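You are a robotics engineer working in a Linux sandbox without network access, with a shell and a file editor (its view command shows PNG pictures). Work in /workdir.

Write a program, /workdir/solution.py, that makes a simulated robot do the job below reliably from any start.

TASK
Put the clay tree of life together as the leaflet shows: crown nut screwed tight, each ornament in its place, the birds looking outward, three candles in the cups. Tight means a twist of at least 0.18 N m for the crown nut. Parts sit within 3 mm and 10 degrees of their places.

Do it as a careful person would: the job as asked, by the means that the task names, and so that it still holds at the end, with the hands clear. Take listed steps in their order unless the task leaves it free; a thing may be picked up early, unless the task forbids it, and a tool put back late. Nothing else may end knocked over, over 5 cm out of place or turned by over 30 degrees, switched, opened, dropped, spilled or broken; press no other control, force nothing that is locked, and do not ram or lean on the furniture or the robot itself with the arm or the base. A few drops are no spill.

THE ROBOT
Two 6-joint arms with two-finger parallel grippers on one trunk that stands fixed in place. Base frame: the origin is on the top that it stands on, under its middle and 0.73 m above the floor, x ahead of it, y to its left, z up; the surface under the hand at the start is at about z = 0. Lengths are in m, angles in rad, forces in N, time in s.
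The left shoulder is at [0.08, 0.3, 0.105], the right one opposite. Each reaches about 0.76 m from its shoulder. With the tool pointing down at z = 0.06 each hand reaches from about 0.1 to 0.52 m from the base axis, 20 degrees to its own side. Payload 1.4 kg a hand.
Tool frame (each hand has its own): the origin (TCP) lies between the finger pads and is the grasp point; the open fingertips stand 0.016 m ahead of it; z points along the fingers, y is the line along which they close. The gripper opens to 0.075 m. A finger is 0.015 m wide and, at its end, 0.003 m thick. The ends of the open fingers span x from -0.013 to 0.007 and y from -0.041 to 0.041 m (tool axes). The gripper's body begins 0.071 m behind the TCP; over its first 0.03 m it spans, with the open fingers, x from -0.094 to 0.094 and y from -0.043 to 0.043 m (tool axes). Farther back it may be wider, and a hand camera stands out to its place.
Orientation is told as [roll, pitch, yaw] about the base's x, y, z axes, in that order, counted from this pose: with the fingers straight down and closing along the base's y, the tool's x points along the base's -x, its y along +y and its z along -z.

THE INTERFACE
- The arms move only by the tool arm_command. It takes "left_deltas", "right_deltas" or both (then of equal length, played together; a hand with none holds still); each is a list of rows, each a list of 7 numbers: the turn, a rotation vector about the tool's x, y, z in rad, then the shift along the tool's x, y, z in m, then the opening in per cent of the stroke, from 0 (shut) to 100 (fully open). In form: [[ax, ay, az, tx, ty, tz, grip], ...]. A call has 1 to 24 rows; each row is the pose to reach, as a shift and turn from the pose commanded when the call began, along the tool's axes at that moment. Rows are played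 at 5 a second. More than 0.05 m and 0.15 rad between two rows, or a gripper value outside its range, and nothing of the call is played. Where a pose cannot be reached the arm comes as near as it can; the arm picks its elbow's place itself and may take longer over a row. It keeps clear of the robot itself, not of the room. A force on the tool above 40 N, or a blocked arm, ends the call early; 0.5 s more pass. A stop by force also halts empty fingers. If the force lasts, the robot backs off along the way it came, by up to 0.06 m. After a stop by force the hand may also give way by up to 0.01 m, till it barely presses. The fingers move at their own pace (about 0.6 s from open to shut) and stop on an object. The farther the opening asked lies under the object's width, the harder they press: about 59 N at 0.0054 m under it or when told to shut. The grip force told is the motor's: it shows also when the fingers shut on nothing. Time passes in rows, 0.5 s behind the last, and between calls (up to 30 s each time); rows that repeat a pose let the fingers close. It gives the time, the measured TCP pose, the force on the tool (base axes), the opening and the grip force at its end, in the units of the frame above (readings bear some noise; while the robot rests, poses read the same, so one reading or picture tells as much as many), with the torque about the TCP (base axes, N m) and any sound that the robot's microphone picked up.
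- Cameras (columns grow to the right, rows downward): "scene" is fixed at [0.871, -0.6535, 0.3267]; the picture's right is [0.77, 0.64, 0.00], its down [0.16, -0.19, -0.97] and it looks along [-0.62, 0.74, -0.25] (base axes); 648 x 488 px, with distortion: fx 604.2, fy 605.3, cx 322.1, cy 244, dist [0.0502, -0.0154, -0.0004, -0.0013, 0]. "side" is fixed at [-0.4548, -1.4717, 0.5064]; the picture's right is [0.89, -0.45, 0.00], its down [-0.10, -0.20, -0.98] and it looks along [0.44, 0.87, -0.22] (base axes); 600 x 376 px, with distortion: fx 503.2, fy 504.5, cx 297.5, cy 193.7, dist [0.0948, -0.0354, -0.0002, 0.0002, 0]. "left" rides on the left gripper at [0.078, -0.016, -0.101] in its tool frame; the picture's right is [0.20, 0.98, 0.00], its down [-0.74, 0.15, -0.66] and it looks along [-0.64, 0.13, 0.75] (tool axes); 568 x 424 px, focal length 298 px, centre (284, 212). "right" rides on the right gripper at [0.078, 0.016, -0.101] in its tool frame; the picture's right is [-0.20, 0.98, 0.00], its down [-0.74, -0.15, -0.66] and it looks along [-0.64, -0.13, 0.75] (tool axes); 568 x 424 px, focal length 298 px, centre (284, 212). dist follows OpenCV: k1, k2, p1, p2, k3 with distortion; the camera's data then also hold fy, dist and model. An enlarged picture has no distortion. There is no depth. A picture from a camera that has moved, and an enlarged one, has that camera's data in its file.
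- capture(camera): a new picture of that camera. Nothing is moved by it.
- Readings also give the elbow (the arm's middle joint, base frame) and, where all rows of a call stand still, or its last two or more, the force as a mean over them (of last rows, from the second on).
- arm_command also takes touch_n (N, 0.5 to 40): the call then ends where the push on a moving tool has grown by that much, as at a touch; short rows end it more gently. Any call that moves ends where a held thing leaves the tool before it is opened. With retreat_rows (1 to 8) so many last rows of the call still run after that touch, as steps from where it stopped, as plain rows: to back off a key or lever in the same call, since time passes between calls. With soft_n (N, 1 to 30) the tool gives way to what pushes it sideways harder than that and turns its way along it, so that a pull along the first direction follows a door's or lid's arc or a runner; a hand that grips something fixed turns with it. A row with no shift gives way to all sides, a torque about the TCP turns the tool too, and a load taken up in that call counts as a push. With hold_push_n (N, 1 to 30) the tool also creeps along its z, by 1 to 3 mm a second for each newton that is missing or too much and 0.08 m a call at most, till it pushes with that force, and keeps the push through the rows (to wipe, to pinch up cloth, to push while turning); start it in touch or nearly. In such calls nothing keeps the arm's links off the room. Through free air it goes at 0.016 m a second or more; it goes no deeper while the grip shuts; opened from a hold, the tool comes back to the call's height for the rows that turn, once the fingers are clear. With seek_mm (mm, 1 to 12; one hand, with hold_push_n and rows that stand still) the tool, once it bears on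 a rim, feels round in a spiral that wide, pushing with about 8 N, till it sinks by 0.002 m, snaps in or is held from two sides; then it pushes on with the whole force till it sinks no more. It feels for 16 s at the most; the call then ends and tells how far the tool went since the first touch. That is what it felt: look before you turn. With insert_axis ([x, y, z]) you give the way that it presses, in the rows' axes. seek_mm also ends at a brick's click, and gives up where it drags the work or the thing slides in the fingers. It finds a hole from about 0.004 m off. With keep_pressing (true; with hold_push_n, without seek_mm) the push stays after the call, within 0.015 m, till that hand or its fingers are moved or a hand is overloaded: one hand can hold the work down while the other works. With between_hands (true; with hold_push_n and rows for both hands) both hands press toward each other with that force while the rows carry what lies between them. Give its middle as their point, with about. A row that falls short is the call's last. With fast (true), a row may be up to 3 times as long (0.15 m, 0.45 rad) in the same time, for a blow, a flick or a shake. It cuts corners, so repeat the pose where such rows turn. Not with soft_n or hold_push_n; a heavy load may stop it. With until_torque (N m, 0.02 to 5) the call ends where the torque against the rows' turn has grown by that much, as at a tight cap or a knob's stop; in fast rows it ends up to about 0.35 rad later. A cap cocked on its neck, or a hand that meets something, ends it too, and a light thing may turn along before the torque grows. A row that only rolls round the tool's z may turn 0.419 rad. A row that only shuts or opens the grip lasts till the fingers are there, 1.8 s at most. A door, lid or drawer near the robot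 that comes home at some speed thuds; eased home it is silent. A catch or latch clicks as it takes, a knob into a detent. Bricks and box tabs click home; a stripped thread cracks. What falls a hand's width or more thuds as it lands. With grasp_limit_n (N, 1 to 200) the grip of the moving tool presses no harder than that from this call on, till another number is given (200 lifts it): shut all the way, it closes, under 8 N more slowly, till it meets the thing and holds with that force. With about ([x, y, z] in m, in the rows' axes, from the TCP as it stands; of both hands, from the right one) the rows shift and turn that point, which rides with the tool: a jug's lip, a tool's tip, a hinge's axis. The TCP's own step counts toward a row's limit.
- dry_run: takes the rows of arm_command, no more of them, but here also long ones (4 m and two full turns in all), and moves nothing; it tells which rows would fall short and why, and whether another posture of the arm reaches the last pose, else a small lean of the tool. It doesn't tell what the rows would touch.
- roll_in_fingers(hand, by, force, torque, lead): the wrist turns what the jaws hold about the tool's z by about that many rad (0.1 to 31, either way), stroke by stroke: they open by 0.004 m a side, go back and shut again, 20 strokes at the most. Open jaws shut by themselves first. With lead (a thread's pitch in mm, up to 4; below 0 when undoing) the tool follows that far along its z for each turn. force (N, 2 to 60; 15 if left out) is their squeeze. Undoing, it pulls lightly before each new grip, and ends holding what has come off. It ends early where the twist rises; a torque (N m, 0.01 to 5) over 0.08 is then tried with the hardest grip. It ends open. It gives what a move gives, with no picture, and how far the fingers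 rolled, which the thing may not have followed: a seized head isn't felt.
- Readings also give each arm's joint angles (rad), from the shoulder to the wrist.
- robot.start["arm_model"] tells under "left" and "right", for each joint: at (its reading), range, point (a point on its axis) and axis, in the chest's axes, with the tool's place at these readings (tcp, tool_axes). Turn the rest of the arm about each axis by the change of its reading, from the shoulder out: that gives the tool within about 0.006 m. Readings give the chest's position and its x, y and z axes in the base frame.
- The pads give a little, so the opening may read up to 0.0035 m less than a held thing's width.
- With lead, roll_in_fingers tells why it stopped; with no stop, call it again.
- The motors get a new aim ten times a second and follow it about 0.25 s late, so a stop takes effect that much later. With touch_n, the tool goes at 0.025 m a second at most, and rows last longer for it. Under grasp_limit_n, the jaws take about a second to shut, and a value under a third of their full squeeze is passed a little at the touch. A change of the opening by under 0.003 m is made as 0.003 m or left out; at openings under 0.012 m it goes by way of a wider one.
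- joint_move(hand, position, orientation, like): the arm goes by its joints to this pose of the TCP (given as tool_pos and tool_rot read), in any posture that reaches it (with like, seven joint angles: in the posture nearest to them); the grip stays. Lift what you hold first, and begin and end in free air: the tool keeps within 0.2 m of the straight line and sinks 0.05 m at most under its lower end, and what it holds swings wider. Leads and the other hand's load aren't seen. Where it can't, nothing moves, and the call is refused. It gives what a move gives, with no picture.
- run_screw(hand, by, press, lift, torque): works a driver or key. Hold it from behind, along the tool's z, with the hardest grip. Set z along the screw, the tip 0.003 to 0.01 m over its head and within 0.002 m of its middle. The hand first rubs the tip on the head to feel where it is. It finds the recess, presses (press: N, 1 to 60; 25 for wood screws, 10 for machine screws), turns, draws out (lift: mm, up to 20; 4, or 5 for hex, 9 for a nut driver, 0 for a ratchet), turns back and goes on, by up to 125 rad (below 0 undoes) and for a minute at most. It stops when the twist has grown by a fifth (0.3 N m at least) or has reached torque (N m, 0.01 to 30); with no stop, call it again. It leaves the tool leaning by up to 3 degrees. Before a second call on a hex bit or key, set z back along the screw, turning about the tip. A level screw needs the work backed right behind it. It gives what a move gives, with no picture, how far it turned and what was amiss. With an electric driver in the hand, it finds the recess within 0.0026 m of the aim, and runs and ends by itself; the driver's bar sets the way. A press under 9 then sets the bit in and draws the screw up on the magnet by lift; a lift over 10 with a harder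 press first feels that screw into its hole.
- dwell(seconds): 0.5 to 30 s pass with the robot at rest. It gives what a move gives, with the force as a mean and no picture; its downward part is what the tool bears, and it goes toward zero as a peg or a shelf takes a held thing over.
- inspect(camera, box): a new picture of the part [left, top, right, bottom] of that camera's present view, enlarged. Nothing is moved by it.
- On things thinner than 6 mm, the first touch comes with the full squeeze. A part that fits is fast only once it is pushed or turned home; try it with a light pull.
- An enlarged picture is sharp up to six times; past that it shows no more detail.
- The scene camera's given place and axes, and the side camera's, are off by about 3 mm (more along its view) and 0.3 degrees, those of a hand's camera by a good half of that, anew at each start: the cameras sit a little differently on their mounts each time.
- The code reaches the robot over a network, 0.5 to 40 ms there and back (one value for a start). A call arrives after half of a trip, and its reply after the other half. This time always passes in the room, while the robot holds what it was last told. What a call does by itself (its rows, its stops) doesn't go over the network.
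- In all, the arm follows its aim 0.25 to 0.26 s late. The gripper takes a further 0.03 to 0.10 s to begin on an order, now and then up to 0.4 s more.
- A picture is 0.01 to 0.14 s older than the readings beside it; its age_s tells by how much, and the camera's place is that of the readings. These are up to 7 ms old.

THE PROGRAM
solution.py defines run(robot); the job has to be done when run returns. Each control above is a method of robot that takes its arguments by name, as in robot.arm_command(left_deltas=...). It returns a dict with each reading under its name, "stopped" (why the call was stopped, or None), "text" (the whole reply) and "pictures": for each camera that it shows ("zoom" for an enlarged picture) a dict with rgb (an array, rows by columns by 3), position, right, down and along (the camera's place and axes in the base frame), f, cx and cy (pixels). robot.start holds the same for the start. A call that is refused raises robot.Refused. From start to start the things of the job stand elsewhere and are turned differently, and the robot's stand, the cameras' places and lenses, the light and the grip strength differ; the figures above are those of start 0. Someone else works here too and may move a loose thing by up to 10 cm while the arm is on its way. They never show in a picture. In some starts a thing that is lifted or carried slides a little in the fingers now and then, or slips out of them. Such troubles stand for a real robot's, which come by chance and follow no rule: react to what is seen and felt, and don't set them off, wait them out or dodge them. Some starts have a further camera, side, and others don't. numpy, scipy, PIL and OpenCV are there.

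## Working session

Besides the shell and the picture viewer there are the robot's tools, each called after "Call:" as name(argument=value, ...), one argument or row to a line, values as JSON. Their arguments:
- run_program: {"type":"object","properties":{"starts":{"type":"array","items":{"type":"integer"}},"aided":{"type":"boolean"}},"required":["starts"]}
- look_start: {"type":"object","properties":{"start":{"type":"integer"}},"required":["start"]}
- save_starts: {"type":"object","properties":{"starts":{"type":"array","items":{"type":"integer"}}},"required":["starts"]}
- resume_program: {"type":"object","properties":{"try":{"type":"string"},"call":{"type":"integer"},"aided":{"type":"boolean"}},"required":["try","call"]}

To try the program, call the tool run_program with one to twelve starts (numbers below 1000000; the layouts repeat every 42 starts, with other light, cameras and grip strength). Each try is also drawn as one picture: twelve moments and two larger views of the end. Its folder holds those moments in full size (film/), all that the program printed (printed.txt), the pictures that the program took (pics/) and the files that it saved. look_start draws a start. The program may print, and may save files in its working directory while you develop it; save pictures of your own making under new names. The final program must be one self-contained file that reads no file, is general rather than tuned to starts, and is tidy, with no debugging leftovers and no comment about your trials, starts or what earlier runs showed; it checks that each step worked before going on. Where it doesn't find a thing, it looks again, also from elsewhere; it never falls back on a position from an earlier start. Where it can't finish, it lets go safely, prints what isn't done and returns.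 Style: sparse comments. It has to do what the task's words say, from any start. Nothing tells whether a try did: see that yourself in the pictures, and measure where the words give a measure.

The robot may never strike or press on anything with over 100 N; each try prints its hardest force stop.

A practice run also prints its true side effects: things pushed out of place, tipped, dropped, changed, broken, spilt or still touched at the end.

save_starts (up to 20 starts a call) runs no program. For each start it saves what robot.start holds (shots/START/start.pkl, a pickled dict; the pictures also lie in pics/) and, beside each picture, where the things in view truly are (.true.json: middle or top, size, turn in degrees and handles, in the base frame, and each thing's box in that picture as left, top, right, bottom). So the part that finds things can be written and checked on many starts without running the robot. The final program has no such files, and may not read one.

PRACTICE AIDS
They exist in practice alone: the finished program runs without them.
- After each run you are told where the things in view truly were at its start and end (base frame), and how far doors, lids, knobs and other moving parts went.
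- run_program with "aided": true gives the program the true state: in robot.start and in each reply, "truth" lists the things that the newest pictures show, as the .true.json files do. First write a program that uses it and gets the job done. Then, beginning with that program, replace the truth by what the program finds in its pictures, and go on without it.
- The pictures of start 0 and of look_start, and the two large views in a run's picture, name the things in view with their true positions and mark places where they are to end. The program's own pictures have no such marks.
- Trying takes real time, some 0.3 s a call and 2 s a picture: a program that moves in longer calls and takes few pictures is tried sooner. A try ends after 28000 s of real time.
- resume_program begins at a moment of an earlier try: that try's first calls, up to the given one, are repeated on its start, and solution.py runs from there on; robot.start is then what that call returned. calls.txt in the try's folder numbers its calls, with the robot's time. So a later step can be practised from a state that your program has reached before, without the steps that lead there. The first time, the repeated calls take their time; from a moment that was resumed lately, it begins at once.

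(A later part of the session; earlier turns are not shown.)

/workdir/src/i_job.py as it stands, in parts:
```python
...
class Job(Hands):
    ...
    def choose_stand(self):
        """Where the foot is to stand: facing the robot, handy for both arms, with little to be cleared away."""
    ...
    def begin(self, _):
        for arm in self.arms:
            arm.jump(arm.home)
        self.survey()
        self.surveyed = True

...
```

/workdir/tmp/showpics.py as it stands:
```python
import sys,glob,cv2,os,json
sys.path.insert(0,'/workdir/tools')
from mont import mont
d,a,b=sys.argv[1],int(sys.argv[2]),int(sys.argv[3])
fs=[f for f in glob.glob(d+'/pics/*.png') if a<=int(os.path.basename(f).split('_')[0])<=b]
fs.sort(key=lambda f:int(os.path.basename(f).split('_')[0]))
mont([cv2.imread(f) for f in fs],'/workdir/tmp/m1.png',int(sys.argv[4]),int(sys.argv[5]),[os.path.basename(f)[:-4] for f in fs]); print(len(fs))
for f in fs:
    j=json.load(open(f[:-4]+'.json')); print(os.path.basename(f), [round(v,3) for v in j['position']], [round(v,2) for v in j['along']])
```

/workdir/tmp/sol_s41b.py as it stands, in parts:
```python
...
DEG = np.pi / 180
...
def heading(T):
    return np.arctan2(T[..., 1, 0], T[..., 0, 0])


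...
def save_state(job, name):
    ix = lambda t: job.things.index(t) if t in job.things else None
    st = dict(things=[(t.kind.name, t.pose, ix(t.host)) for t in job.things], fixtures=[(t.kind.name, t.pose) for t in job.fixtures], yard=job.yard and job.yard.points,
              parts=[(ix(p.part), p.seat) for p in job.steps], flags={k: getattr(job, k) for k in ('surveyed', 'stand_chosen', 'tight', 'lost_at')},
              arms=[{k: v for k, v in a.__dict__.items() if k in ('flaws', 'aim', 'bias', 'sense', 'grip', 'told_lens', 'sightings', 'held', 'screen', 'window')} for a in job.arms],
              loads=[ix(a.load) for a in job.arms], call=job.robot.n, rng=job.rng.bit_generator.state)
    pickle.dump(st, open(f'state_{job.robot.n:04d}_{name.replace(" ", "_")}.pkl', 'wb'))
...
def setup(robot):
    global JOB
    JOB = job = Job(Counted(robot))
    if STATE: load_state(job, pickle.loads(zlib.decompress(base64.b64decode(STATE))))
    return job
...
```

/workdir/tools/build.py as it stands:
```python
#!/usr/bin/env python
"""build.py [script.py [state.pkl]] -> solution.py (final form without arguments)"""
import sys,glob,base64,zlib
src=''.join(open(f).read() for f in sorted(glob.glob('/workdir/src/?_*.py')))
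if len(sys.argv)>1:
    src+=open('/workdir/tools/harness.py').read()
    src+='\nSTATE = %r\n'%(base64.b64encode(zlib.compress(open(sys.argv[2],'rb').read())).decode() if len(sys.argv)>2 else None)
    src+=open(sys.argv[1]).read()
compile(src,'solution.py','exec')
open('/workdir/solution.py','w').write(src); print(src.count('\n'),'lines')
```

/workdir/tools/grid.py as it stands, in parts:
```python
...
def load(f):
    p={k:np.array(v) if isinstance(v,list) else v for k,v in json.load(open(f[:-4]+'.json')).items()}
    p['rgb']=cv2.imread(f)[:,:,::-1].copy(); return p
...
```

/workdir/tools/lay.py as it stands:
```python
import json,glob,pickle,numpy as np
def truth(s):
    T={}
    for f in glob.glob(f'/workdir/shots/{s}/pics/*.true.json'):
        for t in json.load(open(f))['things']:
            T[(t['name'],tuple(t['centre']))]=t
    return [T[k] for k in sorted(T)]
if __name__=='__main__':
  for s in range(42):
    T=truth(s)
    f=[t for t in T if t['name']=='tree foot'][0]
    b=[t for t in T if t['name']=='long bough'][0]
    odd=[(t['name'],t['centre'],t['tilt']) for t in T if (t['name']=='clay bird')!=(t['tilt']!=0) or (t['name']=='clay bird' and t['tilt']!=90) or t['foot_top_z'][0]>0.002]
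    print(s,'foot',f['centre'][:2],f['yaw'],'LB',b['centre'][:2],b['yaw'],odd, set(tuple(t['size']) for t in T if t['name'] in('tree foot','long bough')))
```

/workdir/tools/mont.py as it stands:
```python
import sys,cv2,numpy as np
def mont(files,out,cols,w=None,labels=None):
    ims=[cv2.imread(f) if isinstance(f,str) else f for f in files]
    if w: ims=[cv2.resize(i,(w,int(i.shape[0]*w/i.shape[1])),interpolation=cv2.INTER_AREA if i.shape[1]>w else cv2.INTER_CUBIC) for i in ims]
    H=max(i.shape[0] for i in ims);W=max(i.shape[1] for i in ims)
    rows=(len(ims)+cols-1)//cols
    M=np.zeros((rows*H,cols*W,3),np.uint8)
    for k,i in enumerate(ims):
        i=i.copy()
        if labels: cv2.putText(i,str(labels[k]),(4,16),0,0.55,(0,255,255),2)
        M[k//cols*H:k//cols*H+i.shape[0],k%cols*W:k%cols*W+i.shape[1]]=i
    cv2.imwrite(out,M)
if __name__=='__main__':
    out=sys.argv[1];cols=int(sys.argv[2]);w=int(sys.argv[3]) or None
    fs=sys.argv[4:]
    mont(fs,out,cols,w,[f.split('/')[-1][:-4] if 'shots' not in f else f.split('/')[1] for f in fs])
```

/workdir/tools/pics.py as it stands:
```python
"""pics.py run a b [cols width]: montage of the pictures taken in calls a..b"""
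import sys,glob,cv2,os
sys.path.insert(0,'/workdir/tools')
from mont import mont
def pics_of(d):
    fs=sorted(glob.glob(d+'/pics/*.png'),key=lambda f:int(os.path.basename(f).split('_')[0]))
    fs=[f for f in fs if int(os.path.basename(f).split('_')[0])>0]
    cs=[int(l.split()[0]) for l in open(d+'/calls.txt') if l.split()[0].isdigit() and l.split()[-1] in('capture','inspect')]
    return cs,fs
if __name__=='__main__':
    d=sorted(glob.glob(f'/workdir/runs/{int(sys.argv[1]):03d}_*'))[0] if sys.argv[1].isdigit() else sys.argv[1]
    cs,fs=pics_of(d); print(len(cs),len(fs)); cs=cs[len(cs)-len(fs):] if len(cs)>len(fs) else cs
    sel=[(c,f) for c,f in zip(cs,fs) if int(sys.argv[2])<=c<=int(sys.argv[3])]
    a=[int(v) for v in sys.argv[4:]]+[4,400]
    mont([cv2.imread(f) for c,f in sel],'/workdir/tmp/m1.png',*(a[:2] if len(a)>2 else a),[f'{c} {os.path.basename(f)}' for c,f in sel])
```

```bash
cd /workdir && cat tools/offline.py; cat tools/fake.py; grep -n "^[A-Z]\|carry\|!!\|stand \|board\|post" runs/036_start47/log.txt | cut -c1-190 | head -90
```

```text
"""offline.py start [seed slip shove]: runs solution.py on the stand-in"""
import sys,os,time,shutil
os.environ['OMP_NUM_THREADS']=os.environ['OPENBLAS_NUM_THREADS']='1'
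SRC=os.environ.get('SRC','/workdir/solution.py'); s=int(sys.argv[1]); d=f'/workdir/tmp/off{s}'; shutil.rmtree(d,ignore_errors=True); os.makedirs(d); os.chdir(d)
exec(compile(open(SRC).read(),SRC,'exec')); exec(compile(open('/workdir/tools/fake.py').read(),'/workdir/tools/fake.py','exec'))
_a=[float(v) for v in sys.argv[2:]]+[0,0,0]
FAKE=Fake(s,make_kinds(),int(_a[0]),slip=_a[1],shove=_a[2]); _t=time.time()
run(FAKE)
print('EVENTS',FAKE.events); print('HITS',len(FAKE.hits),FAKE.hits[:8]); print('start',s,'sim',round(FAKE.t),'calls',FAKE.calls,'pics',FAKE.pics,'real',round(time.time()-_t))

_F=[t for t in FAKE.things if t.kind.name=='foot'][0]; _P=_F.kind.like(_F.pose,pose(spin(2,-np.pi/2)))
_st=leaflet_steps(FAKE.K); _st[0].seat=_P; _bad=[]
for p in _st[1:]:
    if p.name=='crown nut': p.seat[2,3]=.1382
    c=[t for t in FAKE.things if t.kind is p.kind and t.host and norm(t.pose[:3,3]-p.pose[:3,3])<0.003 and t.kind.apart(t.pose,p.pose)<10*DEG]
    if c: p.part=Thing(p.kind,p.kind.like(c[0].pose,p.pose))
    else: _bad.append(p.name)
print('RESULT',s,'OK' if not _bad and FAKE.tight else 'FAIL',_bad,FAKE.tight)
# kinematic stand-in for the robot, for logic tests. exec after the solution's source.
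import pickle,sys
sys.path.insert(0,'/workdir/tools')
from lay import truth as _truth
_RGB={BLUE:(50,65,140),PINK:(200,55,105),GREEN:(45,115,55),RED:(180,45,38),ORANGE:(215,85,30),YELLOW:(200,180,50),TEAL:(50,135,140),PURPLE:(105,45,150),WOOD:(225,200,150),GREY:(215,215,210),DARK:(35,35,35),METAL:(130,125,115)}
_N={'tree foot':'foot','long bough':'long bough','short bough':'short bough','clay pomegranate':'pomegranate','clay cactus':'cactus','clay flower':['pink flower','orange flower'],'clay bird':['teal bird','yellow bird'],'purple candle':'candle','trunk bead':'bead','crown nut':'crown nut'}
def finger0(side,_c={}):
    cuts = [(16, -5.5, 6, 2.2), (-16, -30, 8, 6.5), (-32, -44, 9.5, 12), (-50, -88, 12, 22), (-62, -94, 14, 28)]
    if side not in _c: _c[side]=[Piece(DARK, [(x, side * y, z) for z, x0, x1, thick in pair for x in (x0, x1) for y in (0, thick)]) for pair in zip(cuts, cuts[1:])]
    return _c[side]
def fake_things(K,s):
    import os
    f=f'/workdir/worlds/{s}.pkl'
    if os.path.exists(f): return [Thing(K[n],T) for n,T in pickle.load(open(f,'rb'))]
    LEAF=pickle.load(open('/workdir/tmp/leaflets.pkl','rb')); LEAF[0]=(np.array([0.54,0,0]),1); LEAF[13]=(np.array([0.54,-0.3,0]),1)
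    out=[]; rng=np.random.default_rng(s); cnt={}
    for t in _truth(s):
        n=_N[t['name']]
        if isinstance(n,list): cnt[t['name']]=i=cnt.get(t['name'],s)+1; n=n[i%2]
        k=K[n]; R=spin(2,t['yaw']*DEG)@spin(0,t['tilt']*DEG*(rng.choice([-1,1]) if 'bird' in n else 1))
        out.append(Thing(k,shifted(k.resting(R),[*t['centre'][:2],0])))
    for n,p in pickle.load(open('/workdir/tmp/racks.pkl','rb'))[s].items():
        for d in sorted(itertools.product(np.arange(-6,7)*.003,repeat=2),key=norm):
            r=Thing(K[n],pose(None,p+[*d,0]))
            if min(distances([r],t.balls[None],0.)[0] for t in out if not(s==24 and 'bird' in t.kind.name and t.pose[2,2]>.9))>0.001: break
        out.append(r)
    return out+[Thing(K['leaflet'],pose(None,[*LEAF[s][0][:2],0]))]
class Fake:
    class Refused(Exception): pass
    def __init__(f,s,K,seed=0,quiet=False,slip=0.0,shove=0.0):
        f.rng=np.random.default_rng(1000*seed+s); f.K=K; f.things=fake_things(K,s); S=pickle.load(open(f'/workdir/shots/{s}/start.pkl','rb'))
        f.t=0; f.calls=0; f.pics=0; f.arm={}; f.hits=[]; f.events=[]; f.slip=slip; f.shove=shove; f.turned=0; f.squeeze=0; f.tight=False; f.twist=0
        class NR:
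            start=S
            def capture(_,camera): return S
        for h in HANDS:
            a=Arm(NR(),h); a.assume(FLAWS+FLAW_SPREAD*f.rng.normal(size=24)*np.r_[[.5]*3,[.8]*3,[.5]*18]); a.cmd=forward(h,a.reading); a.held=None; f.arm[h]=a
        f.scene=View(S['pictures']['scene'])
        f.start=f.reply(); f.start['pictures']={c:f.capture(c)['pictures'][c] for c in ('left','right','scene')}; f.start['truth']=_truth(s)
    def reply(f,stopped=None):
        r=dict(stopped=stopped,text='',time_s=f.t); f.calls+=1
        for h,a in f.arm.items():
            T=forward(h,a.reading); r[h+'_tool_pos']=T[:3,3].round(4).tolist(); r[h+'_tool_rot']=Rotation.from_matrix(T[:3,:3]@DOWN).as_euler('xyz').round(3).tolist()
            r[h+'_grip_width']=a.opening; r[h+'_ft_force']=r[h+'_mean force']=[0,0,0]; r[h+'_wrist_torque']=[0,0,f.twist]; r[h+'_gripper_force']=0
        return r
    def render(f,camera,box=None):
        f.pics+=1
        a=f.arm.get(camera); v0=a.wide if a else f.scene; told=forward(camera,a.reading)@a.told_lens if a else v0.pose; true=a.tool@a.lens if a else v0.pose
        z=1 if box is None else v0.size[0]/(box[2]-box[0]); c=v0.centre if box is None else (v0.centre-box[:2])*z
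        w,h=v0.size; pic=dict(rgb=np.zeros((h//2,w//2,3)),position=told[:3,3],right=told[:3,0],down=told[:3,1],along=told[:3,2],f=v0.f*z/2,cx=c[0]/2,cy=c[1]/2)
        v=View(pic); v.pose=true; rays=v.rays(np.stack(np.meshgrid(np.arange(w//2)+.5,np.arange(h//2)+.5),-1)).astype(np.float32)
        im=np.zeros((h//2,w//2,3),np.float32)+(170,122,78); near=np.zeros(im.shape[:2],np.float32)
        for sh,T in [([slab(GREY,[(0,2),(3,2),(151.5,259),(148.5,259)],-210.5,210.5)] if t.kind.name=='leaflet' else t.kind.shape,t.pose) for t in f.things]+[([Piece(RED,[(15.2*np.cos(a+b),15.2*np.sin(a+b),26+z) for b,z in((-.14,0),(.14,0),(0,2.2),(0,-2.2))]+[(14*np.cos(a),14*np.sin(a),26)]) for a in np.arange(10)*np.pi/5],t.pose) for t in f.things if t.kind.name=='crown nut']+([(finger0(k),T) for k,(_,T) in zip((1,-1),a.fingers())]+a.fingers()[2:] if a else []):
            for o in outlines(v,sh,T):
                if not o.whole and o.colour!=DARK: continue
                m=np.zeros(near.shape,np.uint8); cv2.fillConvexPoly(m,np.clip((o.polygon-.5)*8,-1e6,1e6).round().astype(np.int32),1,shift=3); i=np.nonzero(m)
                if not len(i[0]): continue
                d=(rays[i]@o.front.astype(np.float32)).min(1); k=(d>near[i])&(d>(rays[i]@o.back.astype(np.float32)).max(1)); i=(i[0][k],i[1][k]); near[i]=d[k]; im[i]=_RGB[o.colour]
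        im=cv2.resize(im,(int(w),int(h)),interpolation=cv2.INTER_LINEAR)
        return dict(pic,rgb=im.astype(np.uint8),f=v0.f*z,cx=c[0],cy=c[1],**({} if a else dict(dist=[0]*5,fy=v0.f*z)))
    def capture(f,camera): return dict(pictures={camera:f.render(camera)})
    def inspect(f,camera,box): return dict(pictures={'zoom':f.render(camera,np.array(box,float))})
    def dwell(f,seconds): f.t+=seconds; return f.reply()
    def carry(f,thing,T):
        D=T@inv(thing.pose)
        for t in f.things:
            if t.carried_by(thing): t.pose=D@t.pose
    def seats(f,thing):
        for t in f.things:
            n=t.kind.name
            if t is thing or t.carried_by(thing): continue
            m=thing.kind.name
            if m in('long bough','bead','short bough','crown nut'):
                if n=='foot': yield t,t.pose@pose(None,[0,0,{'long bough':.0505,'bead':.0763,'short bough':.1122,'crown nut':max(.1382,.144-f.turned/2/np.pi*.001)}[m]])
            elif m=='candle':
                for p in {'long bough':[(.135,0,.038),(-.135,0,.038)],'crown nut':[(0,0,.018)]}.get(n,[]): yield t,t.pose@pose(None,p)
            elif m!='foot':
                for p in {'foot':[(x,y,.0215) for x in(-.036,.036) for y in(-.041,.041)],'long bough':[(.09,0,.0188),(-.09,0,.0188)],'short bough':[(.052,0,.0265),(-.052,0,.0265)]}.get(n,[]): yield t,t.pose@pose(None,p)
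    def release(f,a,dropped=False):
        t=a.held[0]; a.held=None; was=t.host; t.host=None
        for host,S in f.seats(t):
            e=t.pose[:3,3]-S[:3,3]
            if norm(e[:2])<0.003 and -0.006<e[2]<(0.1 if t.kind.name in('long bough','bead','short bough') else 0.012) and t.pose[2,2]>0.97:
                yaw=heading(t.pose)
                if 'bough' in t.kind.name: yaw=heading(S)+np.clip(wrap(2*(yaw-heading(S)))/2,-.15,.15)+(np.pi if abs(wrap(yaw-heading(S)))>1.6 else 0)
                f.carry(t,pose(spin(2,yaw),S[:3,3])); t.host=host; was or f.events.append(('seated',t.kind.name,(e*1e3).round(1).tolist())); return
        low=apply(t.pose,t.kind.points)[:,2].min(); c=t.centre
        if low>0.01: f.events.append(('DROP',t.kind.name,round(low,3))); c=c+f.rng.normal(size=3)*0.02*(t.kind.radius<0.05)
        else: f.events.append(('table',t.kind.name,round(low,4)))
        up=t.pose[2,:3]; k=t.kind
        if k.round and (k.pinned or k.name=='candle') and (low>0.01 or up[2]<0.999):
            cz=min([r[2,2] for r in k.rests[1:]],key=lambda z:abs(np.arccos(np.clip(z,-1,1))-np.arccos(np.clip(up[2],-1,1)))); u=unit([up[0]+1e-3,up[1],0])*np.sqrt(max(1-cz*cz,0))+[0,0,cz]
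        elif 'bird' in k.name: u=EY*np.sign(up[1]+1e-9)
        else: u=EZ if up[2]>0.7 else unit([up[0],up[1],0])
        R=swing(t.pose[:3,:3]@unit(u),EZ)@t.pose[:3,:3]; f.carry(t,shifted(k.resting(R),[c[0],c[1],0]))
    def go(f,a,T,grip=None):
        q,room=inverse(a.hand,T); q=np.clip(q,JOINT_LOW,JOINT_HIGH); lag=FRICTION_LAG; q=q+f.rng.normal(size=6)*6e-4*(np.abs(T-a.cmd).max()>1e-9); a.cmd=T
        a.reading=np.clip(a.reading,q-lag,q+lag); stop=None
        if a.held:
            t,G=a.held; before=heading(t.pose); f.carry(t,a.tool@G)
            if t.kind.name=='crown nut' and t.host:
                f.turned+=wrap(before-heading(t.pose)); over=f.turned-5.8*2*np.pi
                t.pose=pose(spin(2,heading(t.pose)),[*t.host.pose[:2,3],max(.1382,.144-f.turned/2/np.pi*.001)])
                if over>0:
                    f.turned-=over
                    if f.squeeze>25: P=t.pose; f.carry(t.host,swivelled(t.host.pose,-over)); t.pose=P; f.tight=True; f.twist=0.38
                    else: t.pose=swivelled(t.pose,over); a.held=(t,inv(a.tool)@t.pose)
            if f.rng.random()<f.slip and a.tool[2,3]>0.06 and not t.host:
                if f.rng.random()<0.3: f.release(a,True); a.opening=0; stop='the held thing left the tool'
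                else: d=f.rng.uniform(.003,.018); a.held=(t,nudged(G,np.r_[0,f.rng.normal()*.04,0,d*unit(a.tool[2,:3]*[-1,0,-1])],np.zeros(3))); f.events.append(('slid',t.kind.name,round(d*1e3),f.calls))
        elif grip and f.rng.random()<f.shove:
            t=min([t for t in f.things if t.kind.colour is not None and t.host is None],key=lambda t:norm(t.centre-a.tool[:3,3]))
            for _ in range(20):
                P=nudged(t.pose,np.r_[0,0,f.rng.normal()*.3,f.rng.uniform(-.07,.07,2),0]); X=apply(P,t.kind.balls)
                if (t.kind.name!='foot' or not any(e[:2]==('shoved','foot') for e in f.events)) and norm(t.centre-a.tool[:3,3])>0.1 and 0.1<P[0,3]<0.5 and distances([u for u in f.things if not u.carried_by(t)],X[None],0.)[0]>0.015: f.carry(t,P); f.events.append(('shoved',t.kind.name)); break
        if grip is not None:
            w=grip*STROKE/100
            if a.held and w>a.opening+0.001: f.release(a)
            if not a.held and w<a.opening:
                for t in f.things:
                    if t.kind.colour is None: continue
                    X=apply(inv(a.tool)@t.pose,t.kind.field.skin); k=(X[:,2]<0.016)&(X[:,2]>-0.02)&(X[:,0]<0.007)&(X[:,0]>-0.006-(0.016-X[:,2])*0.76)&(np.abs(X[:,1])<a.opening/2+.001)
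                    if k.sum()>3 and np.ptp(X[k,1])>w:
                        w=np.ptp(X[k,1])-0.001; off=(X[k,1].max()+X[k,1].min())/2
                        if t.host is None: f.carry(t,shifted(t.pose,-off*a.tool[:3,1]))
                        a.held=(t,inv(a.tool)@t.pose); t.host or f.events.append(('grip',t.kind.name,round(off*1e3,1))); break
            if not a.held or w>a.opening-0.1: a.opening=max(w,a.opening) if (a.held and grip==0 and w==0) else w
        others=[t for t in f.things if not(a.held and t.carried_by(a.held[0]))]
        X,r=a.balls(a.q,a.opening); r=r-np.where(r>0.006,0.005,0)
        for t in others:
            d=distances([t],X[None],r)[0]
            if d<-0.0015: i=int(np.argmin(t.kind.field(apply(inv(t.pose),X))-r)); f.hits.append((round(f.t,1),a.hand,t.kind.name,float(round(d,4)),i,(X[i]*1e3).round().tolist(),(t.centre*1e3).round().tolist()))
        if (X[:,2]-r).min()<-0.002: f.hits.append((round(f.t,1),a.hand,'table',round((X[:,2]-r).min(),4)))
        return stop
    def arm_command(f,left_deltas=None,right_deltas=None,**kw):
        stop=None; f.squeeze=kw.get('grasp_limit_n',f.squeeze); f.twist=0
        for h,rows in (('left',left_deltas),('right',right_deltas)):
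            if rows is None: continue
            a=f.arm[h]; rows=np.array(rows); T0=a.cmd; P=[np.eye(4)]+[pose(turn(r[:3]),r[3:6]) for r in rows]
            if not 1<=len(rows)<=24 or any(norm(gap(A,B)[:3])>(0.45 if kw.get('fast') else 0.15) or norm(gap(A,B)[3:])>(0.15 if kw.get('fast') else 0.05) for A,B in zip(P,P[1:])): raise f.Refused('row too long')
            for D,r in zip(P[1:],rows):
                f.t+=0.2; stop=f.go(a,T0@D,r[6])
                if stop: break
        f.t+=0.5; return f.reply(stop)
    def joint_move(f,hand,position,orientation,like=None):
        f.t+=2.5; f.go(f.arm[hand],pose(Rotation.from_euler('xyz',orientation).as_matrix()@DOWN,position)); return f.reply()
1:BEGIN foot [call 2 t 0 real 3]
39:   board [150. 211. 260.] 0.36 [ 550. -224.    0.] 0.5
40:   board [ 60. 115.  20.] 0.86 [314.  64.   0.] 0.2
41:   board [30. 85. 20.] 0.33 [499. -89.   0.] -2.3
94:   board [150. 211. 260.] 0.4 [ 549. -223.    0.] 0.2
95:   board [ 60. 115.  20.] 0.83 [314.  64.   0.] 0.2
96:   board [30. 85. 20.] 0.82 [ 319. -467.    0.] 1.1
97:STAND_FOOT foot [call 119 t 181 real 224]
98:  stand [ 316.5 -193.5    0. ] -139 -> [ 300. -144.   -0.] -90
99:FILL foot [call 119 t 181 real 232]
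100:  carry foot [ 316.5 -193.5   74.5] tilt 0 right cost 0.71 w 5.6 in part 20 on table 20 -> foot [ 300. -144.   -0.] [call 119 t 181 real 232]
113:STAND_FOOT foot [call 139 t 213 real 264]
129:FILL front left pomegranate [call 158 t 258 real 300]
130:  carry pomegranate [  76.6 -103.8   22. ] tilt 0 right cost 1.06 w 28.0 in part 0 on table 0 -> front left pomegranate [ 257.7 -110.2   21.6] [call 158 t 258 real 301]
139:    post 2 [-209.3  214.8   91.4] own [ -4.5 -80.6 147.8] [call 170 t 276 real 320]
159:FILL front right pomegranate [call 185 t 286 real 335]
160:  carry pomegranate [307.2 289.5  22. ] tilt 0 right cost 1.5 w 28.0 in part 50 on table 50 -> front right pomegranate [ 258.  -182.1   21.6] [call 185 t 286 real 335]
169:    post 2 [-132.4  217.9   39.6] own [ -60.5 -117.4   50.9] [call 202 t 316 real 368]
193:FILL back left cactus [call 222 t 329 real 390]
194:  carry cactus [175.9  76.7  27.1] tilt 0 right cost 0.88 w 24.5 in part 10 on table 10 -> back left cactus [ 339.7 -109.9   21.6] [call 222 t 329 real 390]
203:    post 2 [-114.4  221.6   36.7] own [-96.7  -9.3 142.4] [call 236 t 352 real 414]
223:FILL back right cactus [call 250 t 363 real 434]
224:  carry cactus [506.1   0.7  27.1] tilt 0 right cost 2.33 w 24.5 in part 40 on table 40 -> back right cactus [ 340.  -181.9   21.6] [call 250 t 363 real 434]
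233:    post 2 [116.1 306.9  52.8] own [ 17.2  -4.8 181.8] [call 268 t 398 real 467]
254:FILL long bough [call 283 t 409 real 485]
255:  carry long bough [552.6 161.6  31.4] tilt 0 left cost 4.28 w 7.0 in part 40 on table 40 -> long bough [ 298.8 -146.    50.5] [call 283 t 409 real 487]
264:    post 2 [-227.2  -44.1   41.2] own [-16.1 174.3  80.2] [call 298 t 442 real 525]
287:FILL pink flower [call 316 t 456 real 549]
288:  carry pink flower [328.3 206.6  17.7] tilt 0 left cost 1.09 w 29.500000000000004 in part 20 on table 20 -> pink flower [298.7 -56.   69. ] [call 316 t 456 real 549]
297:    post 2 [-159.5 -216.3  110.3] own [-42.1 103.1 114.2] [call 331 t 479 real 571]
317:FILL orange flower [call 347 t 490 real 595]
318:  carry orange flower [ 454.1 -113.3   17.7] tilt 0 right cost 1.21 w 29.500000000000004 in part 20 on table 20 -> orange flower [ 299. -236.   69.] [call 347 t 490 real 595]
327:    post 2 [-173.   211.8   48.9] own [ -46.4 -101.   117.5] [call 359 t 512 real 618]
347:FILL bead [call 373 t 522 real 639]
348:  carry bead [ 217.9 -361.8   18. ] tilt 0 right cost 1.22 w 34.0 in part 20 on table 20 -> bead [ 298.8 -146.    76.3] [call 373 t 522 real 639]
357:    post 2 [-188.5  139.3   41.6] own [-68.4 -88.7 109.1] [call 387 t 549 real 666]
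378:FILL short bough [call 404 t 562 real 692]
379:  carry short bough [ 447.4 -402.9   20.8] tilt 0 right cost 2.12 w 33.2 in part 30 on table 30 -> short bough [ 298.8 -146.   112.2] [call 404 t 562 real 692]
388:    post 2 [-228.6   82.    34.5] own [ -16.5 -121.7   93. ] [call 420 t 590 real 726]
410:FILL crown nut [call 437 t 603 real 755]
411:  carry crown nut [ 494.7 -185.6   17. ] tilt 0 right cost 1.19 w 30.0 in part 20 on table 20 -> crown nut [ 298.8 -146.   144. ] [call 437 t 603 real 755]
420:    post 2 [-24.3 249.4  45.5] own [-95.6 -53.5 113.3] [call 451 t 626 real 783]
442:SCREW crown nut [call 466 t 637 real 809]
443:  carry yellow bird [451.1 -32.    7.2] tilt 90 right cost 7.6 w 26.000000000000004 in part 76 on table 15 -> free spot [ 187.7 -142.5    7.2] [call 466 t 637 real 811]
455:   !! STOP 481 stopped in row 4 (right hand): the force on the tool changed by as much as was asked; the commanded pose now lies on the row's line, as far along as the tool got
460:SCREW crown nut [call 489 t 669 real 847]
465:    post 2 [-233.3  248.6   96.7] own [ -11.3 -128.2   48.8] [call 499 t 686 real 863]
717:FILL teal bird [call 693 t 992 real 1630]
718:  carry teal bird [ 358.4 -372.6    7.2] tilt 90 right cost 8.37 w 28.0 in part 90 on table 0 -> free spot [118.1  -1.6   7.2] [call 693 t 992 real 1638]
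734:FILL teal bird [call 716 t 1033 real 1682]
735:  carry teal bird [136.8 -13.8   7.2] tilt 90 left cost 3.49 w 8.6 in part 90 on table 0 -> teal bird [307.1 -95.8 138.7] [call 716 t 1033 real 1682]
744:    post 2 [-206.5 -155.5  108.2] own [-11.  117.1 -13. ] [call 729 t 1058 real 1707]
779:STRAIGHTEN teal bird [call 754 t 1073 real 1743]
789:FILL yellow bird [call 770 t 1097 real 1772]
790:  carry yellow bird [ 167.7 -157.7    7.2] tilt 90 right cost 3.71 w 8.6 in part 69 on table 30 -> yellow bird [ 264.4 -187.7  138.7] [call 770 t 1097 real 1772]
799:    post 2 [-13.2 199.4  32.3] own [-132.7  -46.2   56.3] [call 785 t 1125 real 1802]
819:STRAIGHTEN yellow bird [call 802 t 1138 real 1827]
829:STRAIGHTEN yellow bird [call 818 t 1160 real 1851]
839:STRAIGHTEN yellow bird [call 830 t 1175 real 1872]
849:STRAIGHTEN yellow bird [call 846 t 1198 real 1904]
859:FILL top candle [call 860 t 1221 real 1940]
860:  carry candle [ 497.5 -276.8   34. ] tilt 0 right cost 1.32 w 18.000000000000004 in part 30 on table 30 -> top candle [ 286.5 -138.   156.4] [call 860 t 1221 real 1941]
869:    post 2 [-65.1 263.3  90.9] own [-110.2  -40.5  119.5] [call 873 t 1240 real 1962]
889:FILL left candle [call 888 t 1250 real 1982]
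890:  carry candle [ 493.  -458.6   34. ] tilt 0 right cost 1.58 w 18.000000000000004 in part 20 on table 20 -> left candle [343.7 -23.   88.5] [call 888 t 1250 real 1982]
899:    post 2 [-160.5  197.2   83. ] own [-96.7 -48.6 134.7] [call 903 t 1275 real 2008]
919:FILL right candle [call 919 t 1285 real 2027]
920:  carry candle [ 514.1 -553.2   34. ] tilt 0 right cost 1.94 w 18.000000000000004 in part 30 on table 30 -> right candle [ 227.  -263.5   88.5] [call 919 t 1285 real 2028]
929:    post 2 [-31.  292.3  93.2] own [-119.5   18.4  121.6] [call 936 t 1314 real 2058]
950:REVIEW foot [call 950 t 1322 real 2076]
```

```bash
cd /workdir && cat > tmp/s_stand.py <<'EOF'
def run(robot):
    job = setup(robot)
    job.begin(None); save_state(job, 'surveyed')
    for t in job.things + job.fixtures: print(t.kind.name, t.centre * 1e3, round(heading(t.pose) / DEG))
    job.choose_stand(); print(job.steps[0].seat[:3, 3] * 1e3, heading(job.steps[0].seat) / DEG)
EOF
python tools/build.py tmp/s_stand.py; cat tools/replay.py | head -40; python tmp/showpics.py runs/042_start341 1 75 6 270 | head -3
```

```text
2656 lines
"""replay.py 'run glob' kinds out.pkl [draw regex]: re-runs the in-hand fits of logged insertions on their pictures"""
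exec(open('/workdir/tools/dev.py').read()); exec(open('/workdir/tools/runs.py').read())
import re
if os.environ.get('PATCH'): exec(open(os.environ['PATCH']).read())
_k=make_kinds(); make_kinds=lambda: _k
out=[]; ims=[]; names=[]; want=sys.argv[4] if len(sys.argv)>4 else None
for run in sorted(glob.glob(sys.argv[1])):
    L=open(run+'/log.txt').read().split('\n')
    for i,l in enumerate(L):
        m=re.match(r'  carry (.*?) \[(.*?)\] tilt (\d+) (\w+) cost \S+ w (\S+) in part (\d+).*-> (.*?) \[.*call (\d+)',l)
        if not m or not re.search(sys.argv[2],m[1]) or m[7] in('free spot','foot'): continue
        tag=f'{run.split("start")[1]}:{m[8]}'
        if want and not re.fullmatch(want,tag): continue
        seg=[]; bad=False
        for x in L[i+1:]:
            bad='TROUBLE' in x
            if re.match(r'[A-Z]',x) or bad: break
            seg.append(x)
        cn=lambda x:int(re.search(r'c(\d+)$',x)[1])
        loc=[cn(x) for x in seg if x.startswith('       locate')]; pin=[float(x.split()[3]) for x in seg if x.startswith('    pinch')]
        sf=glob.glob(run+'/state_%04d_fill*.pkl'%int(m[8]))
        if not pin or not sf: continue
        job=job_of(sf[0]); hand=HANDS.index(m[4]); arm=job.arms[hand]; eye=job.other(arm); c=np.array(m[2].split(),float)/1e3; eye.opening=STROKE
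        thing=min(job.things,key=lambda t:norm(t.centre-c)); place=job.named[m[7]]; rows=[]
        try:
            views=[]
            for k,cc in enumerate(dict.fromkeys(loc)):
                v=view_of(job,run,cc,hand,float(m[5])/1e3+SLACK)
                if views: views[-1].slack=0.0015
                views=views[-1:]+[v]; job.locate(views,thing,NARROW if k else WIDE)
            held=inv(arm.tool)@thing.pose; mid=apply(held,thing.kind.centre)
            if thing.kind.round: held=nudged(held,np.r_[turn_of(swing(held[:3,2],held[:3,2]*[1,0,1])),0,0,0],mid); held[1,3]-=mid[1]
            arm.load,arm.held,arm.opening=thing,held,pin[0]/1e3; arm.pinched=held.copy()
            arms=[arm]; whole=False; done=set(); stage='lift'; last=[]
            _fit=job.fit
            def fit(views,t,*a,**k):
                f=_fit(views,t,*a,**k)
                if t is thing: last.append((f,views))
                return f
            job.fit=fit
27
001_left.png [0.32, 0.281, 0.232] [0.64, 0.13, -0.76]
002_right.png [0.321, -0.28, 0.231] [0.65, -0.13, -0.75]
```

Call:
resume_program(
  try="042_start341",
  call=4,
)

```text
start 341: the program crashed; ended at 6 s after 2 calls; force stops 0; side effects: none; picture: runs/043_start341/film.png
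truly, at the start (base frame, m): tree foot middle [0.308, -0.194, 0.075], turned -139.0 degrees; long bough middle [0.544, 0.165, 0.031], turned -5.0 degrees; trunk bead middle [0.207, -0.36, 0.018], turned 154.0 degrees; short bough middle [0.44, -0.401, 0.021], turned 170.0 degrees; clay cactus middle [0.498, 0.002, 0.026], turned -109.0 degrees; clay pomegranate middle [0.298, 0.291, 0.02], turned 105.0 degrees; clay flower middle [0.448, -0.113, 0.016], turned 166.0 degrees; clay bird middle [0.348, -0.373, 0.007], turned 38.0 degrees; clay bird middle [0.445, -0.029, 0.007], turned -90.0 degrees; clay flower middle [0.32, 0.208, 0.016], turned -88.0 degrees; clay cactus middle [0.167, 0.079, 0.026], turned 116.0 degrees; clay pomegranate middle [0.068, -0.101, 0.02], turned -56.0 degrees; purple candle middle [0.489, -0.277, 0.034], turned -92.0 degrees; purple candle middle [0.486, -0.456, 0.034], turned -58.0 degrees; purple candle middle [0.506, -0.551, 0.034], turned -32.0 degrees; crown nut middle [0.486, -0.186, 0.017], turned -33.0 degrees
truly, at the end (base frame, m): tree foot middle [0.308, -0.194, 0.075], turned -139.0 degrees; long bough middle [0.544, 0.165, 0.031], turned -5.0 degrees; trunk bead middle [0.207, -0.36, 0.018], turned 154.0 degrees; short bough middle [0.44, -0.401, 0.021], turned 170.0 degrees; clay cactus middle [0.498, 0.002, 0.026], turned -109.0 degrees; clay pomegranate middle [0.298, 0.291, 0.02], turned 105.0 degrees; clay flower middle [0.448, -0.113, 0.016], turned 166.0 degrees; clay bird middle [0.348, -0.373, 0.007], turned 38.0 degrees; clay bird middle [0.445, -0.029, 0.007], turned -90.0 degrees; clay flower middle [0.32, 0.208, 0.016], turned -88.0 degrees; clay cactus middle [0.167, 0.079, 0.026], turned 116.0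 degrees; clay pomegranate middle [0.068, -0.101, 0.02], turned -56.0 degrees; purple candle middle [0.489, -0.277, 0.034], turned -92.0 degrees; purple candle middle [0.486, -0.456, 0.034], turned -58.0 degrees; purple candle middle [0.506, -0.551, 0.034], turned -32.0 degrees; crown nut middle [0.486, -0.186, 0.017], turned -33.0 degrees
Traceback (most recent call last):
  File "solution.py", line 2654, in run
    job.begin(None); save_state(job, 'surveyed')
    ~~~~~~~~~^^^^^^
  File "solution.py", line 2609, in g
    if before: before(*a, **k)
               ~~~~~~^^^^^^^^^
  File "solution.py", line 2617, in <lambda>
    traced(Job, _n, lambda job, place, _n=_n: (log(_n.upper(), place.name, stamp(job)), save_state(job, _n + '_' + place.name)))
                                                               ^^^^^^^^^^
AttributeError: 'NoneType' object has no attribute 'name'
```

```bash
cd /workdir && sed -i 's/job.begin(None)/job.begin(job.steps[0])/' tmp/s_stand.py && python tools/build.py tmp/s_stand.py; cat tools/runs.py; sed -n 1,30p tools/dev.py
```

```text
2656 lines
# exec after tools/dev.py: replay helpers
import json,pickle,glob,os
from pics import pics_of
class _Stub:
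    class Refused(Exception): pass
    def __init__(s,start=0): s.start=pickle.load(open(f'/workdir/shots/{start}/start.pkl','rb')); s.n=0
    def capture(s,camera): return s.start
def rundir(n): return sorted(glob.glob(f'/workdir/runs/{int(n):03d}_*'))[0] if str(n).isdigit() else n
def job_of(statefile):
    st=pickle.load(open(statefile,'rb')); job=Job(_Stub())
    job.things=[Thing(job.kinds[n],T) for n,T,h in st['things']]; job.fixtures=[Thing(job.kinds[n],T) for n,T in st['fixtures']]
    job.yard = ConvexHull(st['yard']) if st.get('yard') is not None else None; job.fence_in(); at=lambda k: None if k is None else job.things[k]
    for t,s in zip(job.things,st['things']): t.host=at(s[2])
    for p,(k,seat) in zip(job.steps,st['parts']):
        p.part=at(k)
        if p.name in('foot','crown nut'): p.seat=seat
    job.foot=job.things[0]; job.__dict__.update(st['flags']); job.rng.bit_generator.state=st['rng']
    for a,d,k in zip(job.arms,st['arms'],st['loads']):
        a.__dict__.update(d); a.assume(a.flaws); a.load=at(k); a.reading=inverse(a.hand,a.aim)[0]; a.opening=a.grip
    return job
def view_of(job,run,call,hand=None,opening=None):
    cs,fs=pics_of(rundir(run)); cs=cs[len(cs)-len(fs):]; f=fs[cs.index(call)]
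    pic=json.load(open(f[:-3]+'json')); pic['rgb']=cv2.imread(f)[:,:,::-1]; v=View(pic)
    if hand is None: hand=min((0,1),key=lambda k:norm(v.pose[:3,3]-BASE[HANDS[k]]))
    a=job.arms[hand]; a.reading=inverse(a.hand,v.pose@inv(a.told_lens))[0]; v.pose=a.camera(a.reading)
    if opening is not None: a.opening=opening
    v.hands=[o for shape,T in a.fingers() for o in outlines(v,shape,T)]
    return v
import sys,glob,pickle,os
sys.path.insert(0,'/workdir/tools')
from mont import mont
import grid
def source(upto='z'): return ''.join(open(f).read() for f in sorted(glob.glob('/workdir/src/?_*.py')) if os.path.basename(f)[0]<=upto)
for _f in sorted(glob.glob('/workdir/src/?_*.py')): exec(compile(open(_f).read(),_f,'exec'))
np.set_printoptions(precision=2,suppress=True,linewidth=170)
def draw(view,items,others=(),up=1,im=None,col=(255,255,255),gain=1):
    if im is None:
        im=(255*(view.rgb[:,:,::-1]/255)**(1/gain)).astype(np.uint8).copy()
        if up!=1: im=cv2.resize(im,None,fx=up,fy=up,interpolation=cv2.INTER_CUBIC)
    for k,(s,T) in enumerate(items):
        h=[o for j,(s2,P) in enumerate(list(items)+list(others)) if j!=k for o in outlines(view,s2,P)]
        X,n,a,b=contour(view,s,T,h,4/up)
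        for p in view.pixels(X)*up: cv2.circle(im,(int(p[0]*16-8),int(p[1]*16-8)),14,col,-1,cv2.LINE_AA,4)
    return im
def aspic(view): return dict(rgb=view.rgb.astype(np.uint8),position=view.pose[:3,3],right=view.pose[:3,0],down=view.pose[:3,1],along=view.pose[:3,2],f=view.f,cx=view.centre[0],cy=view.centre[1])
def rd(r,h):
    T=pose(Rotation.from_euler('xyz',r[h+'_tool_rot']).as_matrix()@DOWN,r[h+'_tool_pos'])
    return T,inverse(h,T)[0]
def sdist(view,piece,T,q):
    uv=view.pixels(apply(inv(view.pose)@T,piece.points)); P=uv[cv2.convexHull(uv.astype(np.float32),returnPoints=False)[:,0]]
    e=np.roll(P,-1,0)-P; k=np.linalg.norm(e,axis=1)>1e-3; n=unit(e[k,::-1]*[1,-1])
    return (q@n.T-(n*P[k]).sum(1)).max(1)
def owned(view,shape,T,others,reach,step=4):
    X,n,a,b=contour(view,shape,T,others,step); uv=view.pixels(X)
    if len(X)<8: return None
    at,cl=find_borders(view,uv,n,a,b,reach,True)
    own=outlines(view,shape,T); Tc=inv(view.pose)@T
    idx=np.array([k for k,p in enumerate(shape) if Outline(view,p,Tc).shown])
```

Call:
resume_program(
  try="042_start341",
  call=4,
)

```text
start 341: the program ran to its end; ended at 176 s after 115 calls; force stops 0; side effects: none; picture: runs/044_start341/film.png
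truly, at the start (base frame, m): tree foot middle [0.308, -0.194, 0.075], turned -139.0 degrees; long bough middle [0.544, 0.165, 0.031], turned -5.0 degrees; trunk bead middle [0.207, -0.36, 0.018], turned 154.0 degrees; short bough middle [0.44, -0.401, 0.021], turned 170.0 degrees; clay cactus middle [0.498, 0.002, 0.026], turned -109.0 degrees; clay pomegranate middle [0.298, 0.291, 0.02], turned 105.0 degrees; clay flower middle [0.448, -0.113, 0.016], turned 166.0 degrees; clay bird middle [0.348, -0.373, 0.007], turned 38.0 degrees; clay bird middle [0.445, -0.029, 0.007], turned -90.0 degrees; clay flower middle [0.32, 0.208, 0.016], turned -88.0 degrees; clay cactus middle [0.167, 0.079, 0.026], turned 116.0 degrees; clay pomegranate middle [0.068, -0.101, 0.02], turned -56.0 degrees; purple candle middle [0.489, -0.277, 0.034], turned -92.0 degrees; purple candle middle [0.486, -0.456, 0.034], turned -58.0 degrees; purple candle middle [0.506, -0.551, 0.034], turned -32.0 degrees; crown nut middle [0.486, -0.186, 0.017], turned -33.0 degrees
truly, at the end (base frame, m): tree foot middle [0.308, -0.194, 0.075], turned -139.0 degrees; long bough middle [0.544, 0.165, 0.031], turned -5.0 degrees; trunk bead middle [0.207, -0.36, 0.018], turned 154.0 degrees; short bough middle [0.44, -0.401, 0.021], turned 170.0 degrees; clay cactus middle [0.498, 0.002, 0.026], turned -109.0 degrees; clay pomegranate middle [0.298, 0.291, 0.02], turned 105.0 degrees; clay flower middle [0.448, -0.113, 0.016], turned 166.0 degrees; clay bird middle [0.348, -0.373, 0.007], turned 38.0 degrees; clay bird middle [0.445, -0.029, 0.007], turned -90.0 degrees; clay flower middle [0.32, 0.208, 0.016], turned -88.0 degrees; clay cactus middle [0.167, 0.079, 0.026], turned 116.0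 degrees; clay pomegranate middle [0.068, -0.101, 0.02], turned -56.0 degrees; purple candle middle [0.489, -0.277, 0.034], turned -92.0 degrees; purple candle middle [0.486, -0.456, 0.034], turned -58.0 degrees; purple candle middle [0.506, -0.551, 0.034], turned -32.0 degrees; crown nut middle [0.486, -0.186, 0.017], turned -33.0 degrees
foot [ 316.1 -193.4   74.5] -139
short bough [ 446.8 -402.    20.8] 170
crown nut [ 494.7 -186.9   17. ] 13
orange flower [ 457.5 -113.1   17.7] 31
long bough [553.8 164.7  31.4] -5
cactus [175.1  78.7  27.1] 26
cactus [507.7   2.   27.1] 11
yellow bird [453.1 -31.2   7.2] -89
pomegranate [307.3 299.2  22.1] 16
bead [ 213.8 -360.5   18. ] 15
candle [ 511.9 -552.3   34. ] 25
candle [ 491.9 -457.9   34. ] 31
teal bird [ 357.6 -371.7    7.2] 38
candle [ 497.2 -278.3   34. ] 25
pink flower [329.2 209.5  17.7] 1
pomegranate [  75.  -103.1   22.1] 3
leaflet [ 650.5 -224.6  130. ] -1
pin rack [315.  66.  10.] 0
candle rack [ 317. -467.   10.] 0
[ 300. -144.   -0.] -90.0
```

```bash
cd /workdir && ls runs/042_start341/film; python - <<'EOF'
import glob,json,os
fs=sorted(glob.glob('/workdir/runs/042_start341/pics/*.json'),key=lambda f:int(os.path.basename(f).split('_')[0]))
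print(json.load(open(fs[10])).keys())
EOF
python tmp/showpics.py runs/042_start341 100 200 8 200 | head -1
```

```text
00_0s.png
01_82s.png
02_196s.png
03_312s.png
04_599s.png
05_921s.png
06_1261s.png
07_1732s.png
08_2364s.png
09_2761s.png
10_3232s.png
11_3722s.png
dict_keys(['position', 'right', 'down', 'along', 'f', 'cx', 'cy', 'age_s'])
47
```

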